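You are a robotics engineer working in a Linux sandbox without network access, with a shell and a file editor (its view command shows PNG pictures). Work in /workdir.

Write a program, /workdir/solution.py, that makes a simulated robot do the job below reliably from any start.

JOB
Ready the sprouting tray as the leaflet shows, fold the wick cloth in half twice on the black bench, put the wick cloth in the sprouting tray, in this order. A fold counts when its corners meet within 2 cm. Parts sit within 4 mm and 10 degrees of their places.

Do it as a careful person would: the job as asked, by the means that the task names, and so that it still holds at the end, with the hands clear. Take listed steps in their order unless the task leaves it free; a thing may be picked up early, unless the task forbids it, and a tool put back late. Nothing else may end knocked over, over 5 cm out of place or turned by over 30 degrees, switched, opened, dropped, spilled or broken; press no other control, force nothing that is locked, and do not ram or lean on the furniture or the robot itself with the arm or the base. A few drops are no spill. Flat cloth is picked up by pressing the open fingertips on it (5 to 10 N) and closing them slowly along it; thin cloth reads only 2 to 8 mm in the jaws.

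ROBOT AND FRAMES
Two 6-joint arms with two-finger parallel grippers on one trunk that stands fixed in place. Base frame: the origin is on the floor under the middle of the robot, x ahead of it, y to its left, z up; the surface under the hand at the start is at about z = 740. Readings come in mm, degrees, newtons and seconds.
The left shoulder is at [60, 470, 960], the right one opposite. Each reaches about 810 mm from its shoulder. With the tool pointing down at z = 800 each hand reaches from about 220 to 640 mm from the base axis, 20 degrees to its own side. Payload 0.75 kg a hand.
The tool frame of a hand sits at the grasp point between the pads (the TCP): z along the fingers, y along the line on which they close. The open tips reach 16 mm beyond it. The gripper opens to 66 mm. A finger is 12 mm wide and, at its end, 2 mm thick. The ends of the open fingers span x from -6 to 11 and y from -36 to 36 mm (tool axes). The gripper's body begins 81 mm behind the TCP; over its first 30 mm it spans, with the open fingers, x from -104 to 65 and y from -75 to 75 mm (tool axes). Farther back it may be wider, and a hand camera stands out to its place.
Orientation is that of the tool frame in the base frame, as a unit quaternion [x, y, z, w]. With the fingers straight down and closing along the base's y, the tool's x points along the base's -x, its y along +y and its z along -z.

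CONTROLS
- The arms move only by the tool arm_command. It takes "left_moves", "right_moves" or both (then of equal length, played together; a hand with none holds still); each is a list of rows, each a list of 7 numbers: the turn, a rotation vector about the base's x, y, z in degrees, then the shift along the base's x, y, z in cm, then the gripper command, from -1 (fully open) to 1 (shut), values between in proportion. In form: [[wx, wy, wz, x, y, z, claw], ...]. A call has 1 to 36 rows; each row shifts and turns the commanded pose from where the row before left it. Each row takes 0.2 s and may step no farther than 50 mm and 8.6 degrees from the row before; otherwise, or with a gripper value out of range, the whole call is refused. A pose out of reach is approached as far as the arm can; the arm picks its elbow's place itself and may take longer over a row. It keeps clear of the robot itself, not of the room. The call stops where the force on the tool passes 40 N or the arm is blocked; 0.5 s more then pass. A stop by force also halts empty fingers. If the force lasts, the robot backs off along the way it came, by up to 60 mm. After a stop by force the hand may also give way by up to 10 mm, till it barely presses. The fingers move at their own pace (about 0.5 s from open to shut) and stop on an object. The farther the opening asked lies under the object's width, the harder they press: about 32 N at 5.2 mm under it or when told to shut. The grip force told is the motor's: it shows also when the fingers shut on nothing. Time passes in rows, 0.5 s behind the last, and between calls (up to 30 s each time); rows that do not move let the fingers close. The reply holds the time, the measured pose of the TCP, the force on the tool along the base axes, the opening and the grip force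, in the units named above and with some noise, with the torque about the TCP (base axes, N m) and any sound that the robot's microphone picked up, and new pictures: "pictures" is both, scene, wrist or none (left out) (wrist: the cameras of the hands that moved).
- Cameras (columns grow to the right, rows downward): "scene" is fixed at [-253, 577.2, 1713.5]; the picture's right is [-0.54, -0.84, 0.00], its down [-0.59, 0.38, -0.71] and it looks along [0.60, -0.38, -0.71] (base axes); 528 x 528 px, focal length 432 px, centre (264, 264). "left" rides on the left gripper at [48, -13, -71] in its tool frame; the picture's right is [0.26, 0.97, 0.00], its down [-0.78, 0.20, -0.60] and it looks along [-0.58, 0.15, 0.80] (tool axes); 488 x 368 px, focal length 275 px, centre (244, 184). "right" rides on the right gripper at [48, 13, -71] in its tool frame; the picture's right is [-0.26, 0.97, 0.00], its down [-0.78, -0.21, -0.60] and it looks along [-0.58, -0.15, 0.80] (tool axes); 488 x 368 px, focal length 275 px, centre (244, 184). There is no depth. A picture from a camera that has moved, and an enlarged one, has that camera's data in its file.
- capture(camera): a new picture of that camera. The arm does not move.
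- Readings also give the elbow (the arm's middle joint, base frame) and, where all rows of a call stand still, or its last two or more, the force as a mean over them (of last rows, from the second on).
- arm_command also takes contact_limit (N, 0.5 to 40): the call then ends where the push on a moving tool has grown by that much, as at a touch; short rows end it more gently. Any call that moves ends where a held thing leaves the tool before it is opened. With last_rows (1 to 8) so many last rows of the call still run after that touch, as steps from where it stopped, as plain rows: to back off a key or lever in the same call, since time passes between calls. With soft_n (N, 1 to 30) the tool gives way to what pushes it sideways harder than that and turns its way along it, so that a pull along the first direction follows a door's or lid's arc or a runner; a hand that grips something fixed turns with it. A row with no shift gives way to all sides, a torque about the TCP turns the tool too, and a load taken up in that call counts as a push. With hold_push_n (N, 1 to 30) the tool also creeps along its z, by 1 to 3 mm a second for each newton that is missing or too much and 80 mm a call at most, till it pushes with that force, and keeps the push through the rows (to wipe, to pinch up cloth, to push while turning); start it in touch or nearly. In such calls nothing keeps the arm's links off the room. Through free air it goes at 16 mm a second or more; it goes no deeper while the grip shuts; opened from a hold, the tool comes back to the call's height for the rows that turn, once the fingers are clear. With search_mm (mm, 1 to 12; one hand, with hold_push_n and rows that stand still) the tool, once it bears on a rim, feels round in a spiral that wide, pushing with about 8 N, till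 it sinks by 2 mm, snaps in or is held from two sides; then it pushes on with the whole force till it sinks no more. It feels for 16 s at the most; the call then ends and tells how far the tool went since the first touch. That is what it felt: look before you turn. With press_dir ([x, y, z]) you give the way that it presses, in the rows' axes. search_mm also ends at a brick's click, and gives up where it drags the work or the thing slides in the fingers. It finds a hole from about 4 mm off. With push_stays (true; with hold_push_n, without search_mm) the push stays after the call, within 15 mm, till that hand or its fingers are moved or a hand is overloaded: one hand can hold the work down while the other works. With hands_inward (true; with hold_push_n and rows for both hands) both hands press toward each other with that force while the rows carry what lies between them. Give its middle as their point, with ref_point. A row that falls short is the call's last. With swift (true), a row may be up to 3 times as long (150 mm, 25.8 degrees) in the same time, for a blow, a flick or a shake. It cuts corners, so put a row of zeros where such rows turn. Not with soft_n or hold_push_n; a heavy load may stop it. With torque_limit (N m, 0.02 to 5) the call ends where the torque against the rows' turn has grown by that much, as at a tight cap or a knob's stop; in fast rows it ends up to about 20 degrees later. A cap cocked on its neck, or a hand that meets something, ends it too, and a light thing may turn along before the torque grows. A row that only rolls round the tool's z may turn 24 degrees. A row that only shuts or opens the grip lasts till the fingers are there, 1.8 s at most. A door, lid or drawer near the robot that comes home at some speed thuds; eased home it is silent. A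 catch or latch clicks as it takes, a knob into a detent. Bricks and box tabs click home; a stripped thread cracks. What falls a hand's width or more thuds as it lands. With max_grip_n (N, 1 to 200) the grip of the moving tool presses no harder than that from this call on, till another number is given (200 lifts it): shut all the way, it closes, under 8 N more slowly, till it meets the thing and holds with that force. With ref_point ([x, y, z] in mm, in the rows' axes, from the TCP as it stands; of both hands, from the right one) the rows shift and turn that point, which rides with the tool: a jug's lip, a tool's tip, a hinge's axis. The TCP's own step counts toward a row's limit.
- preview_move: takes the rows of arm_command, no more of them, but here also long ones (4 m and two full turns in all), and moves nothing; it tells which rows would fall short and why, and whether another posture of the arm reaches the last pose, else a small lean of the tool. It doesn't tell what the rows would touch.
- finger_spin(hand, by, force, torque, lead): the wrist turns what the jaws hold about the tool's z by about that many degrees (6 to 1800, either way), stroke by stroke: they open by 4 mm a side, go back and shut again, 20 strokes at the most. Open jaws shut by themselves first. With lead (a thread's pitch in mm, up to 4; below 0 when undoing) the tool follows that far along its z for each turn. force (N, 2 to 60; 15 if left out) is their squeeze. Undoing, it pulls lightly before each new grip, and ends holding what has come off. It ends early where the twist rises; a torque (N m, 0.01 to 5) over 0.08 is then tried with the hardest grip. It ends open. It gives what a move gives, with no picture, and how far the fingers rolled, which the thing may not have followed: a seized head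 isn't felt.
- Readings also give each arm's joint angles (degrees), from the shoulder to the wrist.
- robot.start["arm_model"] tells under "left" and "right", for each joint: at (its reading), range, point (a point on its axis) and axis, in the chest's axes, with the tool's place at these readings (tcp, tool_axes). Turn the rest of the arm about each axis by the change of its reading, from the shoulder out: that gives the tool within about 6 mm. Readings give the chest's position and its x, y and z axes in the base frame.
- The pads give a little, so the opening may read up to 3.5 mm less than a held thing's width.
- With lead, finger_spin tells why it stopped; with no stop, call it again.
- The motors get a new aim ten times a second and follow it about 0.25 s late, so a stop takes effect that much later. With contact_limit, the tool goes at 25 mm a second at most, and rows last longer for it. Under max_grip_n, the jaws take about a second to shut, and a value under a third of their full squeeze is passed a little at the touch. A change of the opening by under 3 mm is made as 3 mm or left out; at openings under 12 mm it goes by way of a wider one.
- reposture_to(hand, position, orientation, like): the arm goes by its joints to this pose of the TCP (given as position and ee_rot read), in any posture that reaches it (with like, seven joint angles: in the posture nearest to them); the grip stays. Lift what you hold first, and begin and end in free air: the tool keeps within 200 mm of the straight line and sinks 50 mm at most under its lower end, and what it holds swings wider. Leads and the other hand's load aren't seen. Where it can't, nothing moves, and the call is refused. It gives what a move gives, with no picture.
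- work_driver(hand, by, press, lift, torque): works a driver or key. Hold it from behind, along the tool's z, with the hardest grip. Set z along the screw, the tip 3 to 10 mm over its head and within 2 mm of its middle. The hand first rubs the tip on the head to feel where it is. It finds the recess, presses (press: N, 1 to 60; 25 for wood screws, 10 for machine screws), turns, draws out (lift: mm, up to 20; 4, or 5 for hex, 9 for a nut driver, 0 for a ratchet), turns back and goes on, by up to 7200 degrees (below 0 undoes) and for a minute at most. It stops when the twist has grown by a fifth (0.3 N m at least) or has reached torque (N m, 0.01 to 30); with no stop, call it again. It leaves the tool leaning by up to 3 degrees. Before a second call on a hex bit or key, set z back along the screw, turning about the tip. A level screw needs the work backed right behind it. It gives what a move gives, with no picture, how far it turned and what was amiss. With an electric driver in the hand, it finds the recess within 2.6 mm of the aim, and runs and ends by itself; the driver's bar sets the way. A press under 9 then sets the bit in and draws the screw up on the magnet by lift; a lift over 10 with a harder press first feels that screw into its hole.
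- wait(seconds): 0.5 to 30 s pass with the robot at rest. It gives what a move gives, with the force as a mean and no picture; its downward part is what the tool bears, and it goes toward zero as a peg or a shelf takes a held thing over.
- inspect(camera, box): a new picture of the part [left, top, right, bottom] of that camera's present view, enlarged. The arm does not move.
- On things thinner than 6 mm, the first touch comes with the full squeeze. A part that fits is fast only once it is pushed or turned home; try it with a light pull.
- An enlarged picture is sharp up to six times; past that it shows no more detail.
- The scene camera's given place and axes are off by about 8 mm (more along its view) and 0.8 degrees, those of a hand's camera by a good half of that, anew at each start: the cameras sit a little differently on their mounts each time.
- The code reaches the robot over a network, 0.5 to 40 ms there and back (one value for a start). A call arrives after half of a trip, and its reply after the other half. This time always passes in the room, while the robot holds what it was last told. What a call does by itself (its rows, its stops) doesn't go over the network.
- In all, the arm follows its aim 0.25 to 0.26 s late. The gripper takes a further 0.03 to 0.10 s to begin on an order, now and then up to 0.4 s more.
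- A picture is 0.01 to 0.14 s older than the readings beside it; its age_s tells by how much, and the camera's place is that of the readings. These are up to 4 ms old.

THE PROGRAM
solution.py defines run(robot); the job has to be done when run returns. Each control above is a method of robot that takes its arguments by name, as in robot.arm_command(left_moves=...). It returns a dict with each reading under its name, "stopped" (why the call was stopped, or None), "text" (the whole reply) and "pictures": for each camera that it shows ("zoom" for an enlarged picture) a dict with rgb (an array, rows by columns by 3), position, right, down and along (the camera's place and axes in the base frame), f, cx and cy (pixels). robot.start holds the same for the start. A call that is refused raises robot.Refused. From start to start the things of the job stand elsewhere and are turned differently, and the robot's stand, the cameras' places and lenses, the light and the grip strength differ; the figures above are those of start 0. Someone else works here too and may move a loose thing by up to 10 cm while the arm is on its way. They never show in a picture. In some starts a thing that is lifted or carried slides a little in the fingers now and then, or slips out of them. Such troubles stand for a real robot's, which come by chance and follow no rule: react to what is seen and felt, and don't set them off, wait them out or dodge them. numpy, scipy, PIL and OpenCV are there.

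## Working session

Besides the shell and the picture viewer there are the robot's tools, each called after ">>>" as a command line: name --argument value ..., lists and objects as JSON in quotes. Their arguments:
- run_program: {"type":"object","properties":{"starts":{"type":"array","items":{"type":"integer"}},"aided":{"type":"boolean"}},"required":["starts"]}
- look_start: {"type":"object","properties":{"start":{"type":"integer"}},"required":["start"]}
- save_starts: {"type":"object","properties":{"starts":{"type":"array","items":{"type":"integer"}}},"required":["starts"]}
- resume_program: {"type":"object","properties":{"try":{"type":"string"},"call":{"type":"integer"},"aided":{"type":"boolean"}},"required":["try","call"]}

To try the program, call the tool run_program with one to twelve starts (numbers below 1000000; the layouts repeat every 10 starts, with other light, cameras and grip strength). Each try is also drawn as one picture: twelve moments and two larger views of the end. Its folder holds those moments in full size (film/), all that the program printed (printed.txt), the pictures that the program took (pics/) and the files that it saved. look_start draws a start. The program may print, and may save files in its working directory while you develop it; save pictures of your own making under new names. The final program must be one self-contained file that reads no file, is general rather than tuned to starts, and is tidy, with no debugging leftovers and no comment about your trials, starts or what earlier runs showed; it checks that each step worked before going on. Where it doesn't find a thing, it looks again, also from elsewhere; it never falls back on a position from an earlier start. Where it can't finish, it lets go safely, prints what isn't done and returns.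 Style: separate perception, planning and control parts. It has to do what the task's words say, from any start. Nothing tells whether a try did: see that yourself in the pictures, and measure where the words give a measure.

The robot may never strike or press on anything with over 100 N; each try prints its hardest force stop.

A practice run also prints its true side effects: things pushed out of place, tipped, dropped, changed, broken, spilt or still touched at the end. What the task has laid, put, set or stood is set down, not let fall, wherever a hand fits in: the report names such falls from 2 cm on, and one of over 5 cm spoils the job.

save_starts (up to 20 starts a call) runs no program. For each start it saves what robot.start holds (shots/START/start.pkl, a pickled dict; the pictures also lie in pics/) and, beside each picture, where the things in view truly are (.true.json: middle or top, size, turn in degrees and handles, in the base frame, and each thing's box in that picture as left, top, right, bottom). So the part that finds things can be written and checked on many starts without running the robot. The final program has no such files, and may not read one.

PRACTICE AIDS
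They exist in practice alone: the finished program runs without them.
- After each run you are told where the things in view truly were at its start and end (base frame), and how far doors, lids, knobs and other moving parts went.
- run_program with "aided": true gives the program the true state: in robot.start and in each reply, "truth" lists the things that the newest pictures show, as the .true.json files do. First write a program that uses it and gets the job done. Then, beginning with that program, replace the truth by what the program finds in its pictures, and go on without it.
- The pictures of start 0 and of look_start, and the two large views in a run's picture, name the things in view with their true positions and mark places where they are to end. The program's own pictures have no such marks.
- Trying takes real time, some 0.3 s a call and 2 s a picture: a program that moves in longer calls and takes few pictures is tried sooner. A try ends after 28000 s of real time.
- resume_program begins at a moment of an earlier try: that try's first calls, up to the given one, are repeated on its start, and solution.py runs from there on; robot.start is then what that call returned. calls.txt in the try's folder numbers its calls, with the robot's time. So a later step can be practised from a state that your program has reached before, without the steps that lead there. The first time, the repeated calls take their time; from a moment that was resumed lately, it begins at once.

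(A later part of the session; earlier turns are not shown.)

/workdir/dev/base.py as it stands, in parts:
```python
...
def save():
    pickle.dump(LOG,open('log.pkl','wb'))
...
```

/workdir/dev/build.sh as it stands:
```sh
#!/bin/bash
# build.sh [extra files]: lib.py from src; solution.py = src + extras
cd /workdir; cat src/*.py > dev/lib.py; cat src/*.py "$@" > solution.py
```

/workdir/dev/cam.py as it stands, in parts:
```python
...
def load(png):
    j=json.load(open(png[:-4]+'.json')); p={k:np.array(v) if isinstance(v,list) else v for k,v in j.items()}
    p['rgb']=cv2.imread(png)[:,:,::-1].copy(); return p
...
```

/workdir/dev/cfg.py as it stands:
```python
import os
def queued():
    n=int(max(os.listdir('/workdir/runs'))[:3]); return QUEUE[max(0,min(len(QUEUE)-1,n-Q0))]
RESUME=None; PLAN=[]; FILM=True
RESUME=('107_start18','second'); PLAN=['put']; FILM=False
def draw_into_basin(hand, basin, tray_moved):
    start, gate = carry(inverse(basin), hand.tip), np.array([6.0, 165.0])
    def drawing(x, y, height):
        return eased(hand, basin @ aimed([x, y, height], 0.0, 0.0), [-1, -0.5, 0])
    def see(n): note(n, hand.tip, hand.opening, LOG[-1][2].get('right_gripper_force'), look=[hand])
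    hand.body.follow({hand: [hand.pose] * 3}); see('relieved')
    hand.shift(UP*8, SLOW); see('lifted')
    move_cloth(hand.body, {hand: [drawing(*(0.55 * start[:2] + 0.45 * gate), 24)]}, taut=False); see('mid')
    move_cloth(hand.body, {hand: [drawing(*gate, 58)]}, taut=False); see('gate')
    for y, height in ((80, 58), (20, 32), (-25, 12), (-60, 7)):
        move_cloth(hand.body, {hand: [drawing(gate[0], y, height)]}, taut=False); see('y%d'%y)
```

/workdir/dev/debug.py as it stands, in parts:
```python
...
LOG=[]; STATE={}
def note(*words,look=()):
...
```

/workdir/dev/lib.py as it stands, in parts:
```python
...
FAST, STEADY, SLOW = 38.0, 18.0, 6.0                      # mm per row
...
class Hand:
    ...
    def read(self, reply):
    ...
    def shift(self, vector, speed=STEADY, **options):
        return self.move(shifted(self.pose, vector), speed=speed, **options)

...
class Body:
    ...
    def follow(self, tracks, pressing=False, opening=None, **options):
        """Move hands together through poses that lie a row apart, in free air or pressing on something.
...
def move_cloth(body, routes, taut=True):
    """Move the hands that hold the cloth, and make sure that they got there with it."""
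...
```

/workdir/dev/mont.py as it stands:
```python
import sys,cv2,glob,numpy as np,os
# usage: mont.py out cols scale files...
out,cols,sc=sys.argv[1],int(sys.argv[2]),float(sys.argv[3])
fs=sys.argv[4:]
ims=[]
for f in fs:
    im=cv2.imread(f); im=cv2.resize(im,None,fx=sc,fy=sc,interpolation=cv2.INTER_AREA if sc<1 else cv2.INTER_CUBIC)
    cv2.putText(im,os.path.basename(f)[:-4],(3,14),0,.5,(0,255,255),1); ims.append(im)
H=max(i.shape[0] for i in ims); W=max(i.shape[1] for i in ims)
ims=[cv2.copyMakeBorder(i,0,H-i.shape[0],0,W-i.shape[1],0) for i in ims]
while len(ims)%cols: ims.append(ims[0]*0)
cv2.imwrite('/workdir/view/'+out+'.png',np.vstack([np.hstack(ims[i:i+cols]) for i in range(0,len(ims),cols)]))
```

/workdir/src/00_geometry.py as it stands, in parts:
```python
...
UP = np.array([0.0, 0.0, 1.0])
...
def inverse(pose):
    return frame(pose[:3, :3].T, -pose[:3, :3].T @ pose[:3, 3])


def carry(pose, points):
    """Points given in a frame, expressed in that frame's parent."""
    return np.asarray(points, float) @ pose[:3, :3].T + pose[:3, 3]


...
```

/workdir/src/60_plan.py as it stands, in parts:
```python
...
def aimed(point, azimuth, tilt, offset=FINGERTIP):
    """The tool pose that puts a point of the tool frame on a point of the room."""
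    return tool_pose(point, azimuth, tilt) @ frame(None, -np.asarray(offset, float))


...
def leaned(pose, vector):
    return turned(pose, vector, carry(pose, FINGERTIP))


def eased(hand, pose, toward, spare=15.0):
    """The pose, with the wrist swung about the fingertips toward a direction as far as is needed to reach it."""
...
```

```bash
cd /workdir; cut -c1-140 runs/108_start18/notes.txt
```

```text
[228 0s] == put
[230 330s]    TRUE [[520,44,744],[523,43,741],[527,43,741],[520,38,743]] top 765 open 0.28 spread 9
[230 330s] folded [483.4 -52.6 741.5] 21.93 0.93
[231 330s] new green 0.00
[231 330s] laid [120.6 339.3] 9.22
[233 334s] in place 1.00
[233 334s]   fold [416.3 -92.5 741.5]
[235 337s] down [ 1.  -1.1 -0.1]
[237 340s] pinched (array([ 2.3, -2.5, -0.7]), 8.7)
[238 340s]    TRUE [[504,37,744],[508,35,741],[513,35,741],[506,30,743]] top 764 open 0.27 spread 9
[238 340s] held [418.7 -94.9 742.8]
[240 341s]    TRUE [[504,37,743],[508,35,741],[513,35,741],[506,30,743]] top 765 open 0.26 spread 9
[240 341s] relieved [419.1 -94.7 744.6] 6.30 16.90
[242 343s]    TRUE [[500,35,743],[505,34,741],[509,34,741],[502,28,743]] top 769 open 0.26 spread 9
[242 343s] lifted [418.2 -96.8 750.7] 3.60 24.60
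[243 349s] moved [ 1.   2.5  1.3  0.4  2.3 -0.3]
[244 349s]    TRUE [[338,-35,743],[347,-31,741],[348,-27,741],[350,-36,743]] top 785 open 0.25 spread 13
[244 349s] mid [ 415.2 -161.   767.9] 2.90 25.20
[245 351s] moved [ 0.9  1.5  2.6  0.3 -0.  -0.1]
[246 351s]    TRUE [[316,-154,743],[324,-148,741],[325,-143,741],[328,-152,743]] top 822 open 0.22 spread 14
[246 351s] gate [ 411.  -245.8  803.6] 2.90 25.30
[247 353s] moved [-1.3  0.8  1.7  0.4  0.   0.1]
[248 353s]    TRUE [[327,-238,743],[334,-228,741],[334,-224,741],[339,-236,743]] top 822 open 0.22 spread 16
[248 353s] y80 [ 427.4 -329.4  803.1] 2.90 25.00
[249 355s] moved [-0.9  0.3 -1.3  0.3  0.2  0.1]
[250 355s]    TRUE [[331,-294,766],[344,-290,742],[344,-287,744],[347,-290,765]] top 793 open 0.23 spread 16
[250 355s] y20 [ 441.  -388.7  774.4] 2.90 24.90
[251 357s] moved [ 1.4  1.2  1.1 -0.1 -0.3  0.2]
[252 357s]    TRUE [[334,-332,752],[348,-323,758],[348,-323,761],[351,-329,754]] top 775 open 0.26 spread 17
[252 357s] y-25 [ 453.3 -431.9  757. ] 3.00 25.30
[253 358s] moved [-2.2  2.7  0.5  0.2  0.3 -0.2]
[254 358s]    TRUE [[333,-367,745],[344,-352,745],[345,-351,745],[349,-362,747]] top 769 open 0.26 spread 20
[254 358s] y-60 [ 457.3 -464.4  751.6] 3.10 25.20
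[258 364s]    TRUE [[333,-366,745],[344,-352,745],[344,-350,745],[349,-361,747]] top 770 open 0.27 spread 19
[258 364s] folded [ 434.1 -410.7  741.5] 100.80 1.00
[259 364s] new green 0.00
[259 364s] laid [-6.3  0.7] 88.09
[259 364s] == done put 
```

```bash
cd /workdir && awk '/== second/{f=1} /== put/{f=0} f' runs/107_start18/notes.txt | cut -c1-170; for r in 102 103 104 105 106; do grep -h "beyond, aside =" runs/${r}_*/solution.py; awk '/closed/{f=1} /== put/{f=0} f' runs/${r}_*/notes.txt | grep -v "moved\|opened\|backed" | cut -c1-150; done; P=runs/107_start18/pics && python3 dev/mont.py a 4 0.8 $P/245_left.png $P/248_left.png $P/252_left.png $P/256_left.png $P/246_right.png $P/249_right.png $P/253_right.png $P/257_right.png
```

```text
[190 277s] == second
[192 284s] folded [400.5 -26.  741.5] -6.32 1.00
[192 284s]   far end -2.25
[192 284s] by length 12.30
[194 290s]   touch (np.float64(0.4950562621550034), np.float64(20.4)) (np.float64(0.26727751440421343), np.float64(24.9))
[195 291s]   touch (np.float64(0.38855633172136095), np.float64(10.4)) (np.float64(0.14233882667838316), np.float64(13.8))
[197 293s]   overhang left [250.   64.6 741.5] 267.50 [285.5  57.2 741.5] 17.51
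[198 293s]   overhang right [249.7 -92.7 741.5] 266.00 [284.  -87.  741.5] 16.25
[199 293s]   lean 42.00 3.00
[200 293s]   lean 42.00 3.00
[203 298s]    TRUE [[248,59,739],[549,31,741],[554,30,741],[253,57,741]] top 755 open 0.52 spread 307
[204 298s] at [-6.3  1.1 -2. ] [-6.2 -1.8 -1.9]
[206 300s]    TRUE [[251,57,755],[549,31,741],[554,30,741],[255,55,754]] top 758 open 0.52 spread 304
[207 300s] half [-5.5 10.3 -1.6] [ -3.8 -10.4  -0.3]
[209 301s]    TRUE [[253,53,761],[549,31,741],[554,30,741],[256,52,760]] top 761 open 0.52 spread 302
[210 301s]    TRUE [[253,53,761],[549,31,741],[554,30,741],[256,51,760]] top 761 open 0.52 spread 302
[210 301s] in [-0.2  3.5 -0.8] [-3.3 -5.2 -1.7]
[212 302s]    TRUE [[253,48,764],[542,29,741],[547,27,741],[257,47,764]] top 764 open 0.50 spread 295
[213 302s] closed (array([260.9,  33.6, 747.5]), 2.0) (array([255.6, -69.1, 746.8]), 2.1)
[215 314s] moved [-2.7 -1.1 -8.1  2.3  0.9 -0.7] [-1.8  1.6 -6.9 -2.5  0.6  0.9]
[216 314s]    TRUE [[476,11,858],[532,35,741],[537,34,741],[469,17,852]] top 858 open 0.28 spread 70
[216 314s]   corner [546.   30.3 741.5] [539.1  33.3 741.5]
[217 314s]   corner [ 545.7 -114.8  741.5] [ 555.9 -115.1  741.5]
[218 317s] moved [-2.5  0.3 -7.8  2.5  1.1 -0.1] [-3.7  3.8 -6.  -2.4  1.   0.8]
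[219 317s]    TRUE [[517,15,775],[523,37,741],[528,38,741],[508,19,771]] top 775 open 0.27 spread 28
[220 317s] landed (array([513.2,   0.7, 754.7]), array([515.9,  -0.1, 763. ])) (array([547.6, -79.1, 756.5]), array([551.7, -82.5, 763. ]))
[222 319s]    TRUE [[516,25,773],[523,37,741],[528,38,741],[513,23,768]] top 773 open 0.27 spread 21
[223 319s] opened [513.    0.3 754.5] [546.3 -79.4 756.2]
[225 321s]    TRUE [[520,44,744],[523,43,741],[527,43,741],[520,38,743]] top 765 open 0.28 spread 9
[226 321s] backed [509.6  28.4 766.7] [ 544.9 -107.1  770.3]
[228 323s] == done second 
    beyond, aside = {left: 2.0, right: 5.0}, {left: -3.0, right: 12.0}
[239 329s] closed (array([251.3,  27.7, 746.4]), 1.8) (array([252.6, -74.4, 742.7]), 8.5)
[242 341s]    TRUE [[484,-2,848],[524,39,741],[528,41,742],[478,10,851]] top 854 open 0.26 spread 62
[242 341s]   corner [543.2  19.7 741.5] None
[243 341s]   corner [ 540.4 -125.1  741.5] [ 554.6 -113.2  741.5]
[245 343s]    TRUE [[536,-5,764],[523,40,741],[528,42,742],[527,6,767]] top 771 open 0.25 spread 48
[246 343s] landed (array([528.2,  -6.5, 751.9]), array([533.3,  -6.5, 763. ])) (array([550.7, -82. , 756.3]), array([554.7, -82.4, 763. ]))
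[248 345s]    TRUE [[539,-11,765],[523,40,741],[528,42,742],[537,5,767]] top 778 open 0.25 spread 54
[251 347s]    TRUE [[543,26,759],[520,49,741],[524,52,742],[541,37,765]] top 769 open 0.27 spread 33
[254 349s]    TRUE [[545,30,750],[520,49,741],[524,52,742],[548,42,741]] top 768 open 0.27 spread 31
[254 349s] == done second 
    beyond, aside = {left: 2.0, right: 5.0}, {left: -3.0, right: 12.0}
[240 321s] closed (array([253.4,  25.4, 744. ]), 1.7) (array([256.8, -77.1, 747.4]), 1.7)
[243 333s]    TRUE [[476,15,857],[532,39,741],[536,38,741],[470,21,853]] top 857 open 0.27 spread 68
[243 333s]   corner [540.2  32.4 741.5] [539.2  39.3 741.5]
[244 333s]   corner [ 547.8 -113.   741.5] [ 550.4 -115.2  741.5]
[246 336s]    TRUE [[525,20,775],[530,39,741],[534,38,741],[517,25,771]] top 775 open 0.26 spread 21
[247 336s] landed (array([522.4,   8.9, 755.7]), array([527.4,  13.9, 763. ])) (array([546.8, -74.7, 758.3]), array([555.1, -84.5, 763. ]))
[249 337s]    TRUE [[529,33,771],[530,40,741],[534,40,741],[526,32,768]] top 771 open 0.26 spread 11
[252 339s]    TRUE [[531,49,753],[530,43,741],[534,44,742],[537,49,744]] top 765 open 0.27 spread 9
[253 339s]    TRUE [[531,49,753],[530,44,741],[534,44,742],[537,49,744]] top 765 open 0.27 spread 9
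[255 341s]    TRUE [[531,49,752],[530,43,741],[534,44,742],[537,49,743]] top 765 open 0.27 spread 9
[255 341s] == done second 
    beyond, aside = {left: 2.0, right: 5.0}, {left: -10.0, right: 5.0}
[266 368s] closed (array([252.7,  30.7, 742.2]), 1.7) (array([256.9, -68.5, 747. ]), 2.0)
[269 379s]    TRUE [[486,6,858],[527,37,741],[533,37,741],[479,13,854]] top 858 open 0.25 spread 59
[269 379s]   corner [541.9  29.3 741.5] [533.   37.8 741.5]
[270 379s]   corner [ 546.1 -115.8  741.5] [ 551.8 -112.2  741.5]
[272 382s]    TRUE [[529,12,778],[527,37,741],[533,37,741],[520,18,774]] top 778 open 0.25 spread 25
[273 382s] landed (array([520.8,   2.8, 758. ]), array([521.7,   5.6, 763. ])) (array([546.1, -81.3, 756.4]), array([554.4, -90.1, 763. ]))
[275 383s]    TRUE [[533,25,783],[527,38,741],[532,37,741],[522,25,776]] top 783 open 0.26 spread 16
[278 386s]    TRUE [[550,40,741],[527,37,741],[533,36,741],[551,35,741]] top 763 open 0.27 spread 24
[281 388s] == done second 
    beyond, aside = {left: -6.0, right: -4.0}, {left: -10.0, right: 5.0}
[227 339s] closed (array([252.4,  18.2, 745.1]), 1.8) (array([258.7, -76.8, 747.3]), 1.8)
[230 350s]    TRUE [[469,5,860],[532,33,741],[538,34,742],[460,14,855]] top 863 open 0.28 spread 81
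[230 350s]   corner [537.1  29.8 741.5] [539.4  32.7 741.5]
[231 350s]    TRUE [[468,5,860],[532,33,741],[538,34,742],[460,14,855]] top 863 open 0.28 spread 81
[231 350s]   corner [ 551.3 -115.9  741.5] [ 559.2 -112.8  741.5]
[233 353s]    TRUE [[522,10,779],[533,33,741],[538,35,742],[512,16,776]] top 779 open 0.25 spread 32
[234 353s] landed (array([516.6,  -3.5, 758.9]), array([518.7,   0.2, 763. ])) (array([545.8, -77.7, 757.3]), array([554.4, -87.9, 763. ]))
[236 354s]    TRUE [[531,16,779],[533,33,741],[538,35,742],[520,18,773]] top 779 open 0.26 spread 25
[239 357s]    TRUE [[540,31,747],[533,34,741],[538,35,742],[527,30,745]] top 766 open 0.26 spread 13
[242 359s] == done second 
    beyond, aside = {left: -6.0, right: -4.0}, {left: -10.0, right: 5.0}
[225 316s] closed (array([250.3,  62.1, 744.6]), 1.9) (array([257.5, -38. , 745.9]), 1.9)
[228 327s]    TRUE [[478,34,852],[520,67,741],[529,69,741],[463,47,844]] top 862 open 0.26 spread 70
[228 327s]   corner [542.4  58.2 741.5] [529.7  71.3 741.5]
[229 327s]   corner [544.8 -86.9 741.5] [553.8 -76.7 741.5]
[231 330s]    TRUE [[517,44,771],[520,67,741],[529,69,741],[498,54,763]] top 779 open 0.25 spread 34
[232 330s]    TRUE [[517,44,771],[520,67,741],[529,69,741],[499,54,763]] top 779 open 0.25 spread 34
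[232 330s] landed (array([512.8,  38.9, 757.3]), array([514. ,  41.4, 763. ])) (array([539.3, -42.7, 756.9]), array([546.1, -50.7, 763. ]))
[234 332s]    TRUE [[522,51,768],[520,68,741],[529,69,741],[504,58,759]] top 775 open 0.26 spread 27
[235 332s]    TRUE [[522,51,767],[520,68,741],[529,69,741],[504,58,759]] top 775 open 0.26 spread 27
[237 334s]    TRUE [[537,61,759],[520,68,741],[529,69,741],[517,61,743]] top 775 open 0.26 spread 20
[240 336s] == done second 
```

View /workdir/view/a.png

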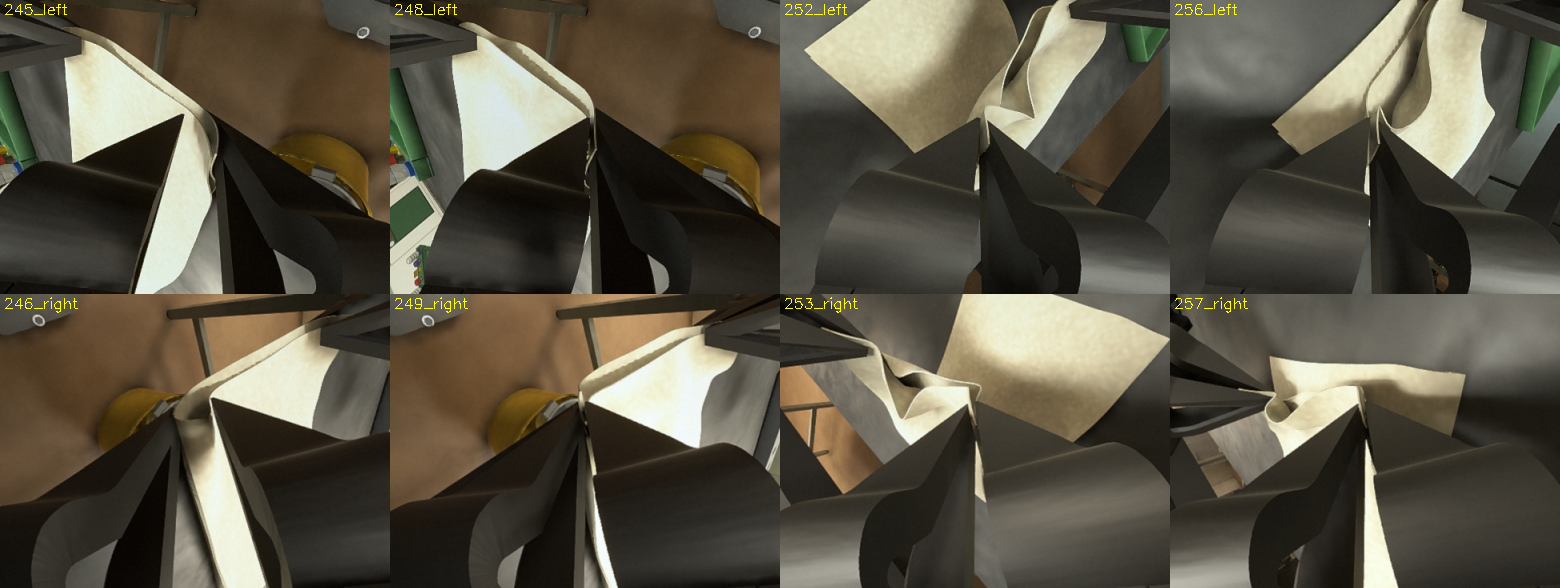

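```bash
cd /workdir && python3 - <<'E'
s=open('dev/cfg.py').read()
s=s[:s.index("RESUME=('107_start18','second')")]
s+='''RESUME=('107_start18','second'); PLAN=['put']; FILM=False
Q0=109; QUEUE=[dict(),dict(h=44),dict(roll=30),dict(bite=-6)]
V=dict(dict(h=58,roll=0,bite=0,speed=STEADY),**queued())
_pf=pinch_fold
def pinch_fold(hand,cloth,bite): return _pf(hand,cloth,bite+V['bite'])
def draw_into_basin(hand, basin, tray_moved):
    note(V)
    start, gate = carry(inverse(basin), hand.tip), np.array([6.0, 165.0])
    def drawing(x, y, height, roll=V['roll']):
        return eased(hand, basin @ leaned(aimed([x, y, height], 0.0, 0.0),[roll,0,0]), [-1, -0.5, 0])
    def see(n): note(n, hand.tip, hand.opening, LOG[-1][2].get('right_gripper_force'), look=[hand])
    hand.body.follow({hand: [hand.pose] * 3})
    hand.shift(UP*8, SLOW); h=V['h']
    move_cloth(hand.body, {hand: [drawing(*(0.55 * start[:2] + 0.45 * gate), 24,0),drawing(*gate, h)]}, taut=False); see('gate')
    move_cloth(hand.body, {hand: [drawing(gate[0], y, height) for y, height in ((130,h+2),(80, h), (20, 32), (-25, 12))]+[drawing(gate[0],-60,7,V['roll']/2)]}, taut=False)
'''
open('dev/cfg.py','w').write(s)
E
dev/build.sh dev/debug.py dev/cfg.py; sed -n 1,109p src/00_geometry.py | grep -A8 "def leaned\|def aimed"; grep -A14 "def eased" src/60_plan.py
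```

```text
def eased(hand, pose, toward, spare=15.0):
    """The pose, with the wrist swung about the fingertips toward a direction as far as is needed to reach it."""
    for angle in range(60):
        trial = leaned(pose, np.cross(UP, unit(toward)) * angle)
        if hand.model.spare_reach(trial) > spare:
            break
    return trial


def raised(hand, pose, z):
    """The pose with the fingertips at least that high."""
    return within_reach(hand, shifted(pose, UP * max(0.0, z - carry(pose, FINGERTIP)[2])))


def backed(pose, distance):
```

>>> resume_program --try "107_start18" --call 228 --aided true

```text
start 18: the program ran to its end; ended at 360 s after 20 calls; force stops 0; side effects: none; picture: runs/109_start18/film.png
truly, at the start (base frame, mm): sprouting tray middle [460.0, -405.0, 753.0], turned -78.0 degrees; drip feeder middle [722.0, 267.0, 789.0], turned -78.0 degrees; dial thermometer middle [534.0, 227.0, 769.0], turned -78.0 degrees; name stake middle [628.0, 247.0, 774.0], turned -78.0 degrees; moisture meter middle [581.0, 237.0, 769.0], turned -78.0 degrees; drip feeder middle [675.0, 257.0, 789.0], turned -78.0 degrees; wick cloth middle [486.0, -56.0, 740.0], its own corners [[325.0, 97.0, 741.0], [333.0, -206.0, 741.0], [637.0, -203.0, 741.0], [629.0, 99.0, 741.0]], 100% lying open; black bench top [615.0, -95.0, 740.0], turned -90.0 degrees; sprouting tray top [439.0, -410.0, 744.0], turned -78.0 degrees; leaflet middle [765.0, -194.0, 873.0], turned -92.0 degrees
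truly, at the end (base frame, mm): sprouting tray middle [461.0, -405.0, 753.0], turned -77.0 degrees; drip feeder middle [548.0, -291.0, 789.0], turned -77.0 degrees; dial thermometer middle [558.0, -336.0, 769.0], turned -77.0 degrees; name stake middle [568.0, -380.0, 774.0], turned -76.0 degrees; moisture meter middle [578.0, -425.0, 769.0], turned -77.0 degrees; drip feeder middle [589.0, -470.0, 789.0], turned -78.0 degrees; wick cloth middle [425.0, -410.0, 747.0], its own corners [[335.0, -362.0, 745.0], [343.0, -344.0, 745.0], [346.0, -343.0, 746.0], [351.0, -357.0, 747.0]], 28% lying open; black bench top [615.0, -95.0, 740.0], turned -90.0 degrees; sprouting tray top [440.0, -410.0, 744.0], turned -77.0 degrees; socket block middle [519.0, 310.0, 753.0], turned -89.0 degrees
```

>>> resume_program --try "107_start18" --call 228 --aided true

```text
start 18: the program ran to its end; ended at 361 s after 20 calls; force stops 0; side effects: none; picture: runs/110_start18/film.png
truly, at the start (base frame, mm): sprouting tray middle [460.0, -405.0, 753.0], turned -78.0 degrees; drip feeder middle [722.0, 267.0, 789.0], turned -78.0 degrees; dial thermometer middle [534.0, 227.0, 769.0], turned -78.0 degrees; name stake middle [628.0, 247.0, 774.0], turned -78.0 degrees; moisture meter middle [581.0, 237.0, 769.0], turned -78.0 degrees; drip feeder middle [675.0, 257.0, 789.0], turned -78.0 degrees; wick cloth middle [486.0, -56.0, 740.0], its own corners [[325.0, 97.0, 741.0], [333.0, -206.0, 741.0], [637.0, -203.0, 741.0], [629.0, 99.0, 741.0]], 100% lying open; black bench top [615.0, -95.0, 740.0], turned -90.0 degrees; sprouting tray top [439.0, -410.0, 744.0], turned -78.0 degrees; leaflet middle [765.0, -194.0, 873.0], turned -92.0 degrees
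truly, at the end (base frame, mm): sprouting tray middle [461.0, -405.0, 753.0], turned -77.0 degrees; drip feeder middle [548.0, -291.0, 789.0], turned -77.0 degrees; dial thermometer middle [558.0, -336.0, 769.0], turned -77.0 degrees; name stake middle [568.0, -380.0, 774.0], turned -76.0 degrees; moisture meter middle [578.0, -425.0, 769.0], turned -77.0 degrees; drip feeder middle [589.0, -470.0, 789.0], turned -78.0 degrees; wick cloth middle [424.0, -412.0, 748.0], its own corners [[331.0, -365.0, 745.0], [345.0, -347.0, 745.0], [346.0, -346.0, 745.0], [349.0, -357.0, 747.0]], 27% lying open; black bench top [615.0, -95.0, 740.0], turned -90.0 degrees; sprouting tray top [440.0, -410.0, 744.0], turned -77.0 degrees; socket block middle [519.0, 310.0, 753.0], turned -89.0 degrees
```

>>> resume_program --try "107_start18" --call 228 --aided true

```text
start 18: the program ran to its end; ended at 366 s after 20 calls; force stops 0; side effects: none; picture: runs/111_start18/film.png
truly, at the start (base frame, mm): sprouting tray middle [460.0, -405.0, 753.0], turned -78.0 degrees; drip feeder middle [722.0, 267.0, 789.0], turned -78.0 degrees; dial thermometer middle [534.0, 227.0, 769.0], turned -78.0 degrees; name stake middle [628.0, 247.0, 774.0], turned -78.0 degrees; moisture meter middle [581.0, 237.0, 769.0], turned -78.0 degrees; drip feeder middle [675.0, 257.0, 789.0], turned -78.0 degrees; wick cloth middle [486.0, -56.0, 740.0], its own corners [[325.0, 97.0, 741.0], [333.0, -206.0, 741.0], [637.0, -203.0, 741.0], [629.0, 99.0, 741.0]], 100% lying open; black bench top [615.0, -95.0, 740.0], turned -90.0 degrees; sprouting tray top [439.0, -410.0, 744.0], turned -78.0 degrees; leaflet middle [765.0, -194.0, 873.0], turned -92.0 degrees
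truly, at the end (base frame, mm): sprouting tray middle [461.0, -405.0, 753.0], turned -77.0 degrees; drip feeder middle [548.0, -291.0, 789.0], turned -77.0 degrees; dial thermometer middle [558.0, -336.0, 769.0], turned -77.0 degrees; name stake middle [568.0, -380.0, 774.0], turned -76.0 degrees; moisture meter middle [578.0, -425.0, 769.0], turned -77.0 degrees; drip feeder middle [589.0, -470.0, 789.0], turned -78.0 degrees; wick cloth middle [425.0, -407.0, 747.0], its own corners [[334.0, -366.0, 745.0], [344.0, -334.0, 745.0], [345.0, -335.0, 746.0], [353.0, -354.0, 749.0]], 29% lying open; black bench top [615.0, -95.0, 740.0], turned -90.0 degrees; sprouting tray top [440.0, -410.0, 744.0], turned -77.0 degrees; socket block middle [519.0, 310.0, 753.0], turned -89.0 degrees
```

>>> resume_program --try "107_start18" --call 228 --aided true

```text
start 18: the program ran to its end; ended at 365 s after 20 calls; force stops 0; side effects: none; picture: runs/112_start18/film.png
truly, at the start (base frame, mm): sprouting tray middle [460.0, -405.0, 753.0], turned -78.0 degrees; drip feeder middle [722.0, 267.0, 789.0], turned -78.0 degrees; dial thermometer middle [534.0, 227.0, 769.0], turned -78.0 degrees; name stake middle [628.0, 247.0, 774.0], turned -78.0 degrees; moisture meter middle [581.0, 237.0, 769.0], turned -78.0 degrees; drip feeder middle [675.0, 257.0, 789.0], turned -78.0 degrees; wick cloth middle [486.0, -56.0, 740.0], its own corners [[325.0, 97.0, 741.0], [333.0, -206.0, 741.0], [637.0, -203.0, 741.0], [629.0, 99.0, 741.0]], 100% lying open; black bench top [615.0, -95.0, 740.0], turned -90.0 degrees; sprouting tray top [439.0, -410.0, 744.0], turned -78.0 degrees; leaflet middle [765.0, -194.0, 873.0], turned -92.0 degrees
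truly, at the end (base frame, mm): sprouting tray middle [461.0, -405.0, 753.0], turned -77.0 degrees; drip feeder middle [548.0, -291.0, 789.0], turned -77.0 degrees; dial thermometer middle [558.0, -336.0, 769.0], turned -77.0 degrees; name stake middle [568.0, -380.0, 774.0], turned -76.0 degrees; moisture meter middle [578.0, -425.0, 769.0], turned -77.0 degrees; drip feeder middle [589.0, -470.0, 789.0], turned -78.0 degrees; wick cloth middle [430.0, -405.0, 747.0], its own corners [[340.0, -359.0, 745.0], [356.0, -328.0, 745.0], [358.0, -328.0, 746.0], [363.0, -344.0, 750.0]], 29% lying open; black bench top [615.0, -95.0, 740.0], turned -90.0 degrees; sprouting tray top [440.0, -410.0, 744.0], turned -77.0 degrees; socket block middle [519.0, 310.0, 753.0], turned -89.0 degrees
```

```bash
cd /workdir; python3 dev/shift.py 107; grep -h "pinched\|'h'\|\] gate" runs/109*/notes.txt runs/11[0-2]*/notes.txt
```

```text
107_start18
   folded  yaw   23 along [-2.  1.  5. -4.] across [ 3.  1. -1. -3.] z [4. 1. 1. 3.] spread 9
   held    yaw   17 along [-5.  2.  6. -3.] across [ 5. -0. -1. -4.] z [3. 1. 1. 3.] spread 12
   gate    yaw   88 along [-11.   6.  10.  -5.] across [ 7.  0. -1. -6.] z [3. 1. 1. 3.] spread 22
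   folded  yaw   96 along [-14.  10.  10.  -7.] across [10.  1. -2. -8.] z [5. 5. 6. 7.] spread 27
108_start18
   folded  yaw   23 along [-2.  1.  5. -4.] across [ 3.  1. -1. -3.] z [4. 1. 1. 3.] spread 9
   held    yaw   17 along [-3.  0.  5. -3.] across [ 4.  1. -1. -4.] z [4. 1. 1. 3.] spread 9
   gate    yaw   87 along [-5.  1.  6. -3.] across [ 7. -1. -1. -5.] z [3. 1. 1. 3.] spread 14
   folded  yaw  105 along [-6.  5.  7. -5.] across [11. -3. -3. -5.] z [5. 5. 5. 7.] spread 19
109_start18
   folded  yaw   23 along [-2.  1.  5. -4.] across [ 3.  1. -1. -3.] z [4. 1. 1. 3.] spread 9
   held    yaw   17 along [-4.  2.  6. -3.] across [ 4.  0. -1. -3.] z [3. 1. 1. 3.] spread 11
   gate    yaw   88 along [-6.  3.  7. -4.] across [ 6. -0. -1. -5.] z [3. 1. 1. 3.] spread 15
   folded  yaw  102 along [-8.  7.  8. -7.] across [11. -1. -4. -6.] z [5. 5. 6. 7.] spread 22
110_start18
   folded  yaw   23 along [-2.  1.  5. -4.] across [ 3.  1. -1. -3.] z [4. 1. 1. 3.] spread 9
   held    yaw   17 along [-3.  1.  5. -3.] across [ 4.  0. -1. -3.] z [3. 1. 1. 3.] spread 9
   gate    yaw   85 along [-8.  3.  7. -2.] across [11. -2. -3. -6.] z [2. 1. 1. 3.] spread 20
   folded  yaw  104 along [-8.  6.  7. -5.] across [14. -4. -5. -5.] z [5. 5. 5. 7.] spread 24
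111_start18
   folded  yaw   23 along [-2.  1.  5. -4.] across [ 3.  1. -1. -3.] z [4. 1. 1. 3.] spread 9
   held    yaw   17 along [-4.  2.  6. -4.] across [ 5.  0. -1. -4.] z [3. 1. 1. 3.] spread 12
   gate    yaw   95 along [-14.   8.  12.  -6.] across [10. -1. -2. -7.] z [1. 1. 1. 3.] spread 29
   folded  yaw   98 along [-17.  13.  12.  -8.] across [13. -2. -3. -8.] z [5. 5. 6. 9.] spread 34
112_start18
   folded  yaw   23 along [-2.  1.  5. -4.] across [ 3.  1. -1. -3.] z [4. 1. 1. 3.] spread 9
   held    yaw   15 along [-5.  3.  7. -4.] across [ 5.  0. -1. -4.] z [3. 1. 1. 3.] spread 13
   gate    yaw   85 along [-17.   8.  12.  -2.] across [14. -3. -3. -8.] z [1. 1. 1. 4.] spread 34
   folded  yaw   96 along [-18.  11.  11.  -5.] across [16. -3. -5. -8.] z [ 5.  5.  6. 10.] spread 36
[237 340s] pinched (array([ 1.3, -2.4, -0.8]), 8.2)
[238 340s] {'h': 58, 'roll': 0, 'bite': 0, 'speed': 18.0}
[242 350s] gate [ 412.4 -243.   803.7] 3.00 25.20
[237 341s] pinched (array([ 3.5,  0.1, -0.7]), 7.7)
[238 341s] {'h': 44, 'roll': 0, 'bite': 0, 'speed': 18.0}
[242 351s] gate [ 411.1 -245.3  792.6] 3.00 25.20
[237 345s] pinched (array([-0. , -3. , -1.6]), 6.9)
[238 345s] {'h': 58, 'roll': 30, 'bite': 0, 'speed': 18.0}
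[242 356s] gate [ 410.7 -244.   808.9] 3.00 24.90
[237 345s] pinched (array([ 1.8, -0.1, -1.6]), 7.4)
[238 345s] {'h': 58, 'roll': 0, 'bite': -6, 'speed': 18.0}
[242 354s] gate [ 408.3 -247.3  804.3] 5.10 3.10
```

```bash
cd /workdir && ls runs/108_start18/pics/*right.png runs/11[12]_start18/pics/*right.png | tr '\n' ' '; sed -n 1,14p runs/111_start18/calls.txt | cut -c1-100;  tail -22 runs/111_start18/calls.txt | cut -c1-100; python3 - <<'E'
import pickle,numpy as np
np.set_printoptions(precision=1,suppress=True,linewidth=200)
for r in ('109','111'):
    LOG=pickle.load(open('/workdir/runs/%s_start18/log.pkl'%r,'rb'))
    for n,k,o in LOG[6:13]:
        if n=='arm_command': print(r,o['time_s'],len(k['right_moves']),[round(x[6],2) for x in k['right_moves']],o['right_position'],o['right_ft_force'],o['right_width'],o['right_gripper_force'])
    print(LOG[9][2]['text'])
E
```

```text
runs/108_start18/pics/268_right.png runs/108_start18/pics/271_right.png runs/108_start18/pics/276_right.png runs/108_start18/pics/278_right.png runs/108_start18/pics/280_right.png runs/108_start18/pics/283_right.png runs/108_start18/pics/285_right.png runs/108_start18/pics/287_right.png runs/108_start18/pics/289_right.png runs/108_start18/pics/291_right.png runs/108_start18/pics/293_right.png runs/108_start18/pics/297_right.png runs/111_start18/pics/269_right.png runs/111_start18/pics/272_right.png runs/111_start18/pics/277_right.png runs/111_start18/pics/282_right.png runs/111_start18/pics/287_right.png runs/112_start18/pics/269_right.png runs/112_start18/pics/272_right.png runs/112_start18/pics/277_right.png runs/112_start18/pics/282_right.png runs/112_start18/pics/287_right.png 1 3.6 s arm_command
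2 3.6 s capture
3 6.7 s arm_command
4 6.7 s capture
5 9.7 s arm_command
6 9.7 s capture
7 10.0 s capture
8 12.7 s arm_command
9 12.8 s capture
10 13.1 s capture
11 15.8 s arm_command
12 15.8 s capture
13 17.4 s capture
14 20.2 s arm_command
227 323.3 s arm_command
228 323.3 s inspect
229 330.1 s arm_command
230 330.2 s capture
231 330.3 s capture
232 333.8 s arm_command
233 333.8 s capture
234 336.0 s arm_command
235 337.2 s arm_command
236 338.1 s arm_command
237 344.7 s arm_command
238 344.7 s capture
239 346.4 s arm_command
240 347.6 s arm_command
241 355.5 s arm_command
242 355.5 s capture
243 359.8 s arm_command
244 362.3 s arm_command
245 364.5 s arm_command
246 366.3 s arm_command
247 366.4 s capture
248 366.5 s capture
109 336.0 8 [-0.39, -0.39, -0.39, -0.39, -0.39, -0.39, -0.39, -0.39] [416.1, -95.7, 770.8] [1.3, 2.1, 1.8] 45.8 0.0
109 337.2 3 [-0.39, -0.39, -0.39] [417.3, -95.6, 760.3] [1.1, 1.7, 3.0] 45.8 0.0
109 338.1 2 [-0.39, -0.39] [416.7, -96.1, 758.2] [3.9, 3.2, 16.9] 46.0 0.6
109 339.9 6 [-0.2, -0.01, 0.19, 0.38, 0.58, 1.0] [418.0, -97.4, 758.7] [-1.8, -2.2, 20.9] 8.2 22.3
109 341.1 3 [1.0, 1.0, 1.0] [418.1, -96.4, 760.2] [0.6, 1.1, 9.2] 6.2 17.6
109 342.7 3 [1.0, 1.0, 1.0] [417.3, -99.0, 766.0] [1.1, 1.5, -2.8] 3.3 24.6
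time_s: 339.9
left_position: [387.8, 404.6, 1005.9]
left_ee_rot: [0.112, 0.993, 0.028, -0.034]
left_ft_force: [5.1, -1.9, 0.2]
left_mean force: [5.09, -1.83, 0.6]
left_wrist_torque: [0.0, 0.0, 0.07]
left_width: 65.6
left_gripper_force: 0.0
left_joint angles: [12.9, -1.0, 0.0, 101.8, -2.7, 83.5, 0.4]
left_elbow: [113.0, 458.0, 1261.2]
right_position: [418.0, -97.4, 758.7]
right_ee_rot: [0.574, 0.819, 0.0, 0.004]
right_ft_force: [-1.8, -2.2, 20.9]
right_mean force: [0.53, 0.4, 18.39]
right_wrist_torque: [0.29, -0.22, 0.05]
right_width: 8.2
right_gripper_force: 22.3
right_joint angles: [46.3, 47.8, 0.0, 74.3, -0.5, 57.9, 116.7]
right_elbow: [240.9, -280.0, 1117.9]
right joints allow a turn about the tool's z of: [50.0, -290.0]
chest position: [-0.2, 0.0, 960.0]
chest axes: [[1.0, 0.0, 0.0003], [0.0, 1.0, -0.0001], [-0.0003, 0.0001, 1.0]]
111 336.0 8 [-0.39, -0.39, -0.39, -0.39, -0.39, -0.39, -0.39, -0.39] [416.0, -95.1, 771.0] [0.8, 0.4, 2.5] 45.8 0.1
111 337.2 3 [-0.39, -0.39, -0.39] [416.4, -96.5, 759.5] [0.0, 0.8, 2.4] 45.8 0.1
111 338.1 2 [-0.39, -0.39] [416.5, -96.6, 757.8] [5.0, 4.5, 17.6] 45.7 0.0
111 344.7 6 [-0.19, -0.0, 0.19, 0.38, 0.58, 1.0] [416.7, -98.0, 757.9] [-0.6, -0.7, 19.5] 6.9 11.7
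111 346.4 3 [1.0, 1.0, 1.0] [417.1, -97.4, 758.0] [3.4, 3.8, 5.4] 3.2 25.3
111 347.6 3 [1.0, 1.0, 1.0] [415.7, -99.1, 762.5] [5.8, 7.0, -5.1] 3.0 24.6
time_s: 344.7
left_position: [387.3, 405.4, 1006.2]
left_ee_rot: [0.113, 0.993, 0.028, -0.036]
left_ft_force: [3.7, -1.2, 0.7]
left_mean force: [4.45, -1.77, 0.43]
left_wrist_torque: [0.04, 0.04, 0.08]
left_width: 65.6
left_gripper_force: 0.1
left_joint angles: [12.8, -1.1, 0.0, 101.8, -2.8, 83.7, 0.1]
left_elbow: [113.1, 458.0, 1261.1]
right_position: [416.7, -98.0, 757.9]
right_ee_rot: [0.572, 0.82, 0.0, 0.006]
right_ft_force: [-0.6, -0.7, 19.5]
right_mean force: [-0.45, -0.81, 18.61]
right_wrist_torque: [0.2, -0.16, 0.03]
right_width: 6.9
right_gripper_force: 11.7
right_joint angles: [46.5, 47.6, 0.0, 74.9, -0.8, 57.4, 116.6]
right_elbow: [239.8, -280.0, 1118.0]
right joints allow a turn about the tool's z of: [50.0, -290.0]
chest position: [-0.2, 0.0, 960.0]
chest axes: [[1.0, 0.0, 0.0003], [0.0, 1.0, -0.0001], [-0.0003, 0.0001, 1.0]]
```

```bash
cd /workdir && for f in dev/old_80_cloth_v[1-5].py; do echo "=== $f"; awk '/^def (put_in_tray|pinch_fold|fold_grip)/{f=1} /^(def|class) /{if($2!~/put_in_tray|pinch_fold|fold_grip/)f=0} f' $f | grep -n "aimed\|\"\"\"\|pinch_up" ; done; python3 dev/shift.py 40 | head -120
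```

```text
=== dev/old_80_cloth_v1.py
=== dev/old_80_cloth_v2.py
2:    """Take the quartered cloth by its four loose corners and draw it over the rim into the basin."""
12:        return leaned(aimed(point, azimuth, 0.0), heading(azimuth) * lean)
24:    hand.move(basin @ aimed([0.0, -60.0, 170.0], 90.0, 0.0))
=== dev/old_80_cloth_v3.py
2:    """Take the quartered cloth by its four loose corners, lay it in the tray's basin and see that it lies there."""
=== dev/old_80_cloth_v4.py
2:    """Take the quartered cloth by its four loose corners, lay it in the tray's basin and see that it lies there."""
=== dev/old_80_cloth_v5.py
2:    """Take the quartered cloth by its four loose corners, lay it in the tray's basin and see that it lies there."""
061_start3
062_start17
   folded  yaw  -89 along [-7. -6.  8.  5.] across [ 2. -7.  5.  0.] z [ 6. 16. 16.  5.] spread 19
078_start17
080_start17
   folded  yaw -100 along [-15.  18.  -3.  -1.] across [  7.  -6.  13. -14.] z [ 5. 14. 22.  5.] spread 35
081_start17
   folded  yaw  -85 along [ 1. -0.  2. -2.] across [ 7. -8. -1.  3.] z [1. 7. 2. 2.] spread 15
   held    yaw  -61 along [ 4. -4.  1. -1.] across [ 6. -9. -2.  4.] z [1. 7. 2. 2.] spread 17
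   gate    yaw   41 along [ 3. -1.  0. -2.] across [ 12. -20.   1.   7.] z [1. 6. 3. 2.] spread 33
   folded  yaw    2 along [-2.  8. -0. -5.] across [ 16. -20.   0.   4.] z [ 5. 11.  7.  6.] spread 38
092_start6
   folded  yaw  -89 along [ 1. -8.  8. -0.] across [ 3. -8.  7. -3.] z [ 1. 11.  7.  2.] spread 22
   held    yaw  -67 along [  3. -12.  10.  -0.] across [ 4. -8.  5. -1.] z [ 1. 11.  6.  2.] spread 26
   gate    yaw   12 along [  3. -11.   7.   1.] across [  6. -16.   9.   1.] z [ 1. 12.  6.  2.] spread 30
   folded  yaw   17 along [  4. -10.   5.   1.] across [  5. -17.  10.   2.] z [ 5. 15. 10.  6.] spread 31
093_start8
   folded  yaw    9 along [  9. -13.  -9.  12.] across [-2. -1. -1.  4.] z [2. 1. 1. 1.] spread 26
   held    yaw    3 along [  9. -12.  -8.  12.] across [ 2. -4. -2.  3.] z [2. 1. 1. 1.] spread 25
   gate    yaw   83 along [ 4. -9. -6. 11.] across [ 6. -4. -4.  2.] z [2. 0. 1. 1.] spread 20
   folded  yaw   96 along [ 0. -5. -4.  8.] across [ 7. -3. -3. -1.] z [7. 5. 5. 7.] spread 12
094_start16
   folded  yaw   19 along [ 4. -7.  1.  3.] across [ 4. -5. -4.  5.] z [8. 1. 1. 4.] spread 14
   held    yaw   14 along [ 1. -6.  2.  3.] across [ 5. -6. -5.  6.] z [7. 1. 1. 4.] spread 15
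   gate    yaw   94 along [ 2. -7.  2.  3.] across [ 8. -8. -6.  6.] z [7. 1. 1. 4.] spread 17
   folded  yaw   96 along [ 1. -7.  1.  4.] across [10. -8. -7.  5.] z [7. 5. 6. 7.] spread 19
095_start9
   folded  yaw    4 along [ 6. -3.  5. -9.] across [-5. -0.  0.  4.] z [13.  1.  2.  3.] spread 17
   held    yaw   -4 along [ 5. -3.  5. -8.] across [-2. -1.  0.  2.] z [10.  1.  2.  2.] spread 14
   gate    yaw  101 along [ 8. -6.  2. -5.] across [ 2. -3. -0.  1.] z [2. 1. 2. 3.] spread 15
   folded  yaw  111 along [ 3. -7. -3.  6.] across [ 5. -1.  0. -4.] z [8. 5. 5. 8.] spread 14
100_start1
   folded  yaw    0 along [ 2. -8. -4.  9.] across [-20.   7.   8.   5.] z [17.  1.  2.  8.] spread 29
   folded  yaw    2 along [ 2. -8. -4.  9.] across [-20.   7.   8.   5.] z [17.  1.  2.  8.] spread 29
   folded  yaw    2 along [ 2. -8. -4.  9.] across [-20.   7.   8.   5.] z [17.  1.  2.  8.] spread 29
   folded  yaw    0 along [ 2. -7. -3.  9.] across [-18.   7.   8.   4.] z [16.  1.  2.  6.] spread 27
   held    yaw   -1 along [ 0. -6. -2.  8.] across [-17.   6.   7.   4.] z [16.  1.  2.  6.] spread 24
   gate    yaw   79 along [-25.   1.   4.  20.] across [ 1. -0.  1. -2.] z [13.  1.  2.  8.] spread 45
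   folded  yaw   99 along [-31.   4.   5.  21.] across [ 19.  -2.  -2. -16.] z [16.  5.  5. 23.] spread 63
101_start2
   folded  yaw   22 along [-81.  21.  21.  39.] across [-50.  34.  34. -17.] z [5. 1. 2. 3.] spread 132
   held    yaw    2 along [-54.   6.   5.  43.] across [-81.  41.  41.  -2.] z [4. 1. 2. 4.] spread 136
   gate    yaw   81 along [-44.   2.   0.  41.] across [-54.  32.  31. -10.] z [61.  1.  2.  5.] spread 98
   folded  yaw   78 along [  8.  -5. -20.  17.] across [  6.  11.  13. -31.] z [5. 5. 6. 9.] spread 58
102_start2
   folded  yaw   15 along [  7. -12.  -8.  13.] across [-16.   9.  11.  -5.] z [10.  1.  2.  1.] spread 31
   held    yaw    7 along [  8. -12.  -8.  13.] across [-11.   6.   8.  -4.] z [7. 1. 2. 1.] spread 27
   gate    yaw   75 along [  7. -13.  -7.  13.] across [-6.  4.  6. -4.] z [5. 1. 2. 1.] spread 27
   folded  yaw   73 along [ 5. -9. -7. 10.] across [-0.  2.  4. -6.] z [8. 5. 6. 7.] spread 21
103_start2
   folded  yaw   13 along [-1. -4.  0.  5.] across [ 3. -3. -2.  2.] z [12.  1.  2.  3.] spread 9
   held    yaw    6 along [-2. -5.  0.  6.] across [ 6. -4. -4.  1.] z [9. 1. 1. 1.] spread 12
   gate    yaw   81 along [-2. -4.  0.  6.] across [ 7. -4. -4.  1.] z [9. 1. 1. 1.] spread 12
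   folded  yaw   78 along [-3. -1. -1.  5.] across [12. -5. -7. -1.] z [5. 5. 5. 6.] spread 19
104_start14
   folded  yaw   11 along [ 10. -13.  -7.  10.] across [ 1.  2.  0. -4.] z [1. 1. 1. 1.] spread 24
   held    yaw    2 along [  9. -13.  -7.  11.] across [ 1.  1. -0. -3.] z [1. 1. 1. 1.] spread 24
   gate    yaw   91 along [  6. -11.  -6.  11.] across [ 4. -1. -1. -3.] z [1. 1. 1. 1.] spread 22
   folded  yaw   86 along [ 4. -6. -5.  7.] across [ 5.  1. -1. -4.] z [5. 5. 5. 6.] spread 14
105_start15
   folded  yaw   13 along [ 5. -1.  4. -8.] across [-3.  2.  2. -1.] z [7. 1. 2. 5.] spread 13
   held    yaw    6 along [ 7. -4.  1. -5.] across [-2.  2.  2. -2.] z [6. 1. 2. 3.] spread 12
   gate    yaw  113 along [ 9. -6. -1. -2.] across [-2.  2.  2. -3.] z [3. 1. 2. 3.] spread 15
   folded  yaw  115 along [ 4. -2. -3.  1.] across [ 2. -1.  2. -3.] z [8. 5. 6. 7.] spread 7
106_start26
   folded  yaw   12 along [10. -5.  4. -9.] across [-6.  4.  3. -2.] z [19.  1.  1.  3.] spread 20
   held    yaw    4 along [11. -5.  3. -9.] across [-3.  3.  4. -4.] z [18.  1.  1.  3.] spread 19
   gate    yaw   96 along [12. -8.  1. -5.] across [-0.  2.  2. -3.] z [11.  1.  1.  3.] spread 20
   folded  yaw   99 along [ 2. -6. -4.  8.] across [ 5.  1.  2. -7.] z [10.  5.  6.  9.] spread 16
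107_start18
   folded  yaw   23 along [-2.  1.  5. -4.] across [ 3.  1. -1. -3.] z [4. 1. 1. 3.] spread 9
   held    yaw   17 along [-5.  2.  6. -3.] across [ 5. -0. -1. -4.] z [3. 1. 1. 3.] spread 12
   gate    yaw   88 along [-11.   6.  10.  -5.] across [ 7.  0. -1. -6.] z [3. 1. 1. 3.] spread 22
   folded  yaw   96 along [-14.  10.  10.  -7.] across [10.  1. -2. -8.] z [5. 5. 6. 7.] spread 27
108_start18
   folded  yaw   23 along [-2.  1.  5. -4.] across [ 3.  1. -1. -3.] z [4. 1. 1. 3.] spread 9
   held    yaw   17 along [-3.  0.  5. -3.] across [ 4.  1. -1. -4.] z [4. 1. 1. 3.] spread 9
   gate    yaw   87 along [-5.  1.  6. -3.] across [ 7. -1. -1. -5.] z [3. 1. 1. 3.] spread 14
   folded  yaw  105 along [-6.  5.  7. -5.] across [11. -3. -3. -5.] z [5. 5. 5. 7.] spread 19
109_start18
   folded  yaw   23 along [-2.  1.  5. -4.] across [ 3.  1. -1. -3.] z [4. 1. 1. 3.] spread 9
   held    yaw   17 along [-4.  2.  6. -3.] across [ 4.  0. -1. -3.] z [3. 1. 1. 3.] spread 11
   gate    yaw   88 along [-6.  3.  7. -4.] across [ 6. -0. -1. -5.] z [3. 1. 1. 3.] spread 15
   folded  yaw  102 along [-8.  7.  8. -7.] across [11. -1. -4. -6.] z [5. 5. 6. 7.] spread 22
110_start18
   folded  yaw   23 along [-2.  1.  5. -4.] across [ 3.  1. -1. -3.] z [4. 1. 1. 3.] spread 9
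   held    yaw   17 along [-3.  1.  5. -3.] across [ 4.  0. -1. -3.] z [3. 1. 1. 3.] spread 9
   gate    yaw   85 along [-8.  3.  7. -2.] across [11. -2. -3. -6.] z [2. 1. 1. 3.] spread 20
   folded  yaw  104 along [-8.  6.  7. -5.] across [14. -4. -5. -5.] z [5. 5. 5. 7.] spread 24
111_start18
   folded  yaw   23 along [-2.  1.  5. -4.] across [ 3.  1. -1. -3.] z [4. 1. 1. 3.] spread 9
   held    yaw   17 along [-4.  2.  6. -4.] across [ 5.  0. -1. -4.] z [3. 1. 1. 3.] spread 12
   gate    yaw   95 along [-14.   8.  12.  -6.] across [10. -1. -2. -7.] z [1. 1. 1. 3.] spread 29
   folded  yaw   98 along [-17.  13.  12.  -8.] across [13. -2. -3. -8.] z [5. 5. 6. 9.] spread 34
112_start18
   folded  yaw   23 along [-2.  1.  5. -4.] across [ 3.  1. -1. -3.] z [4. 1. 1. 3.] spread 9
   held    yaw   15 along [-5.  3.  7. -4.] across [ 5.  0. -1. -4.] z [3. 1. 1. 3.] spread 13
   gate    yaw   85 along [-17.   8.  12.  -2.] across [14. -3. -3. -8.] z [1. 1. 1. 4.] spread 34
   folded  yaw   96 along [-18.  11.  11.  -5.] across [16. -3. -5. -8.] z [ 5.  5.  6. 10.] spread 36
```

```bash
cd /workdir && python3 - <<'E'
from PIL import Image
import glob
fs=['runs/108_start18/pics/%d_right.png'%i for i in (271,276,278,280,283,285)]+['runs/111_start18/pics/277_right.png','runs/111_start18/pics/282_right.png','runs/112_start18/pics/277_right.png','runs/112_start18/pics/282_right.png','runs/112_start18/pics/287_right.png','runs/109_start18/pics/'+sorted(f.split('/')[-1] for f in glob.glob('runs/109_start18/pics/*right.png'))[-1]]
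W=Image.new('RGB',(4*400,3*400))
for i,f in enumerate(fs):
    im=Image.open(f); im=im.crop((170,90,330,250)) if i not in (0,10,11) else im.crop((80,0,400,320))
    W.paste(im.resize((400,400),Image.LANCZOS),(i%4*400,i//4*400))
W.save('view/a.png')
E
```

```text
(no output)
```

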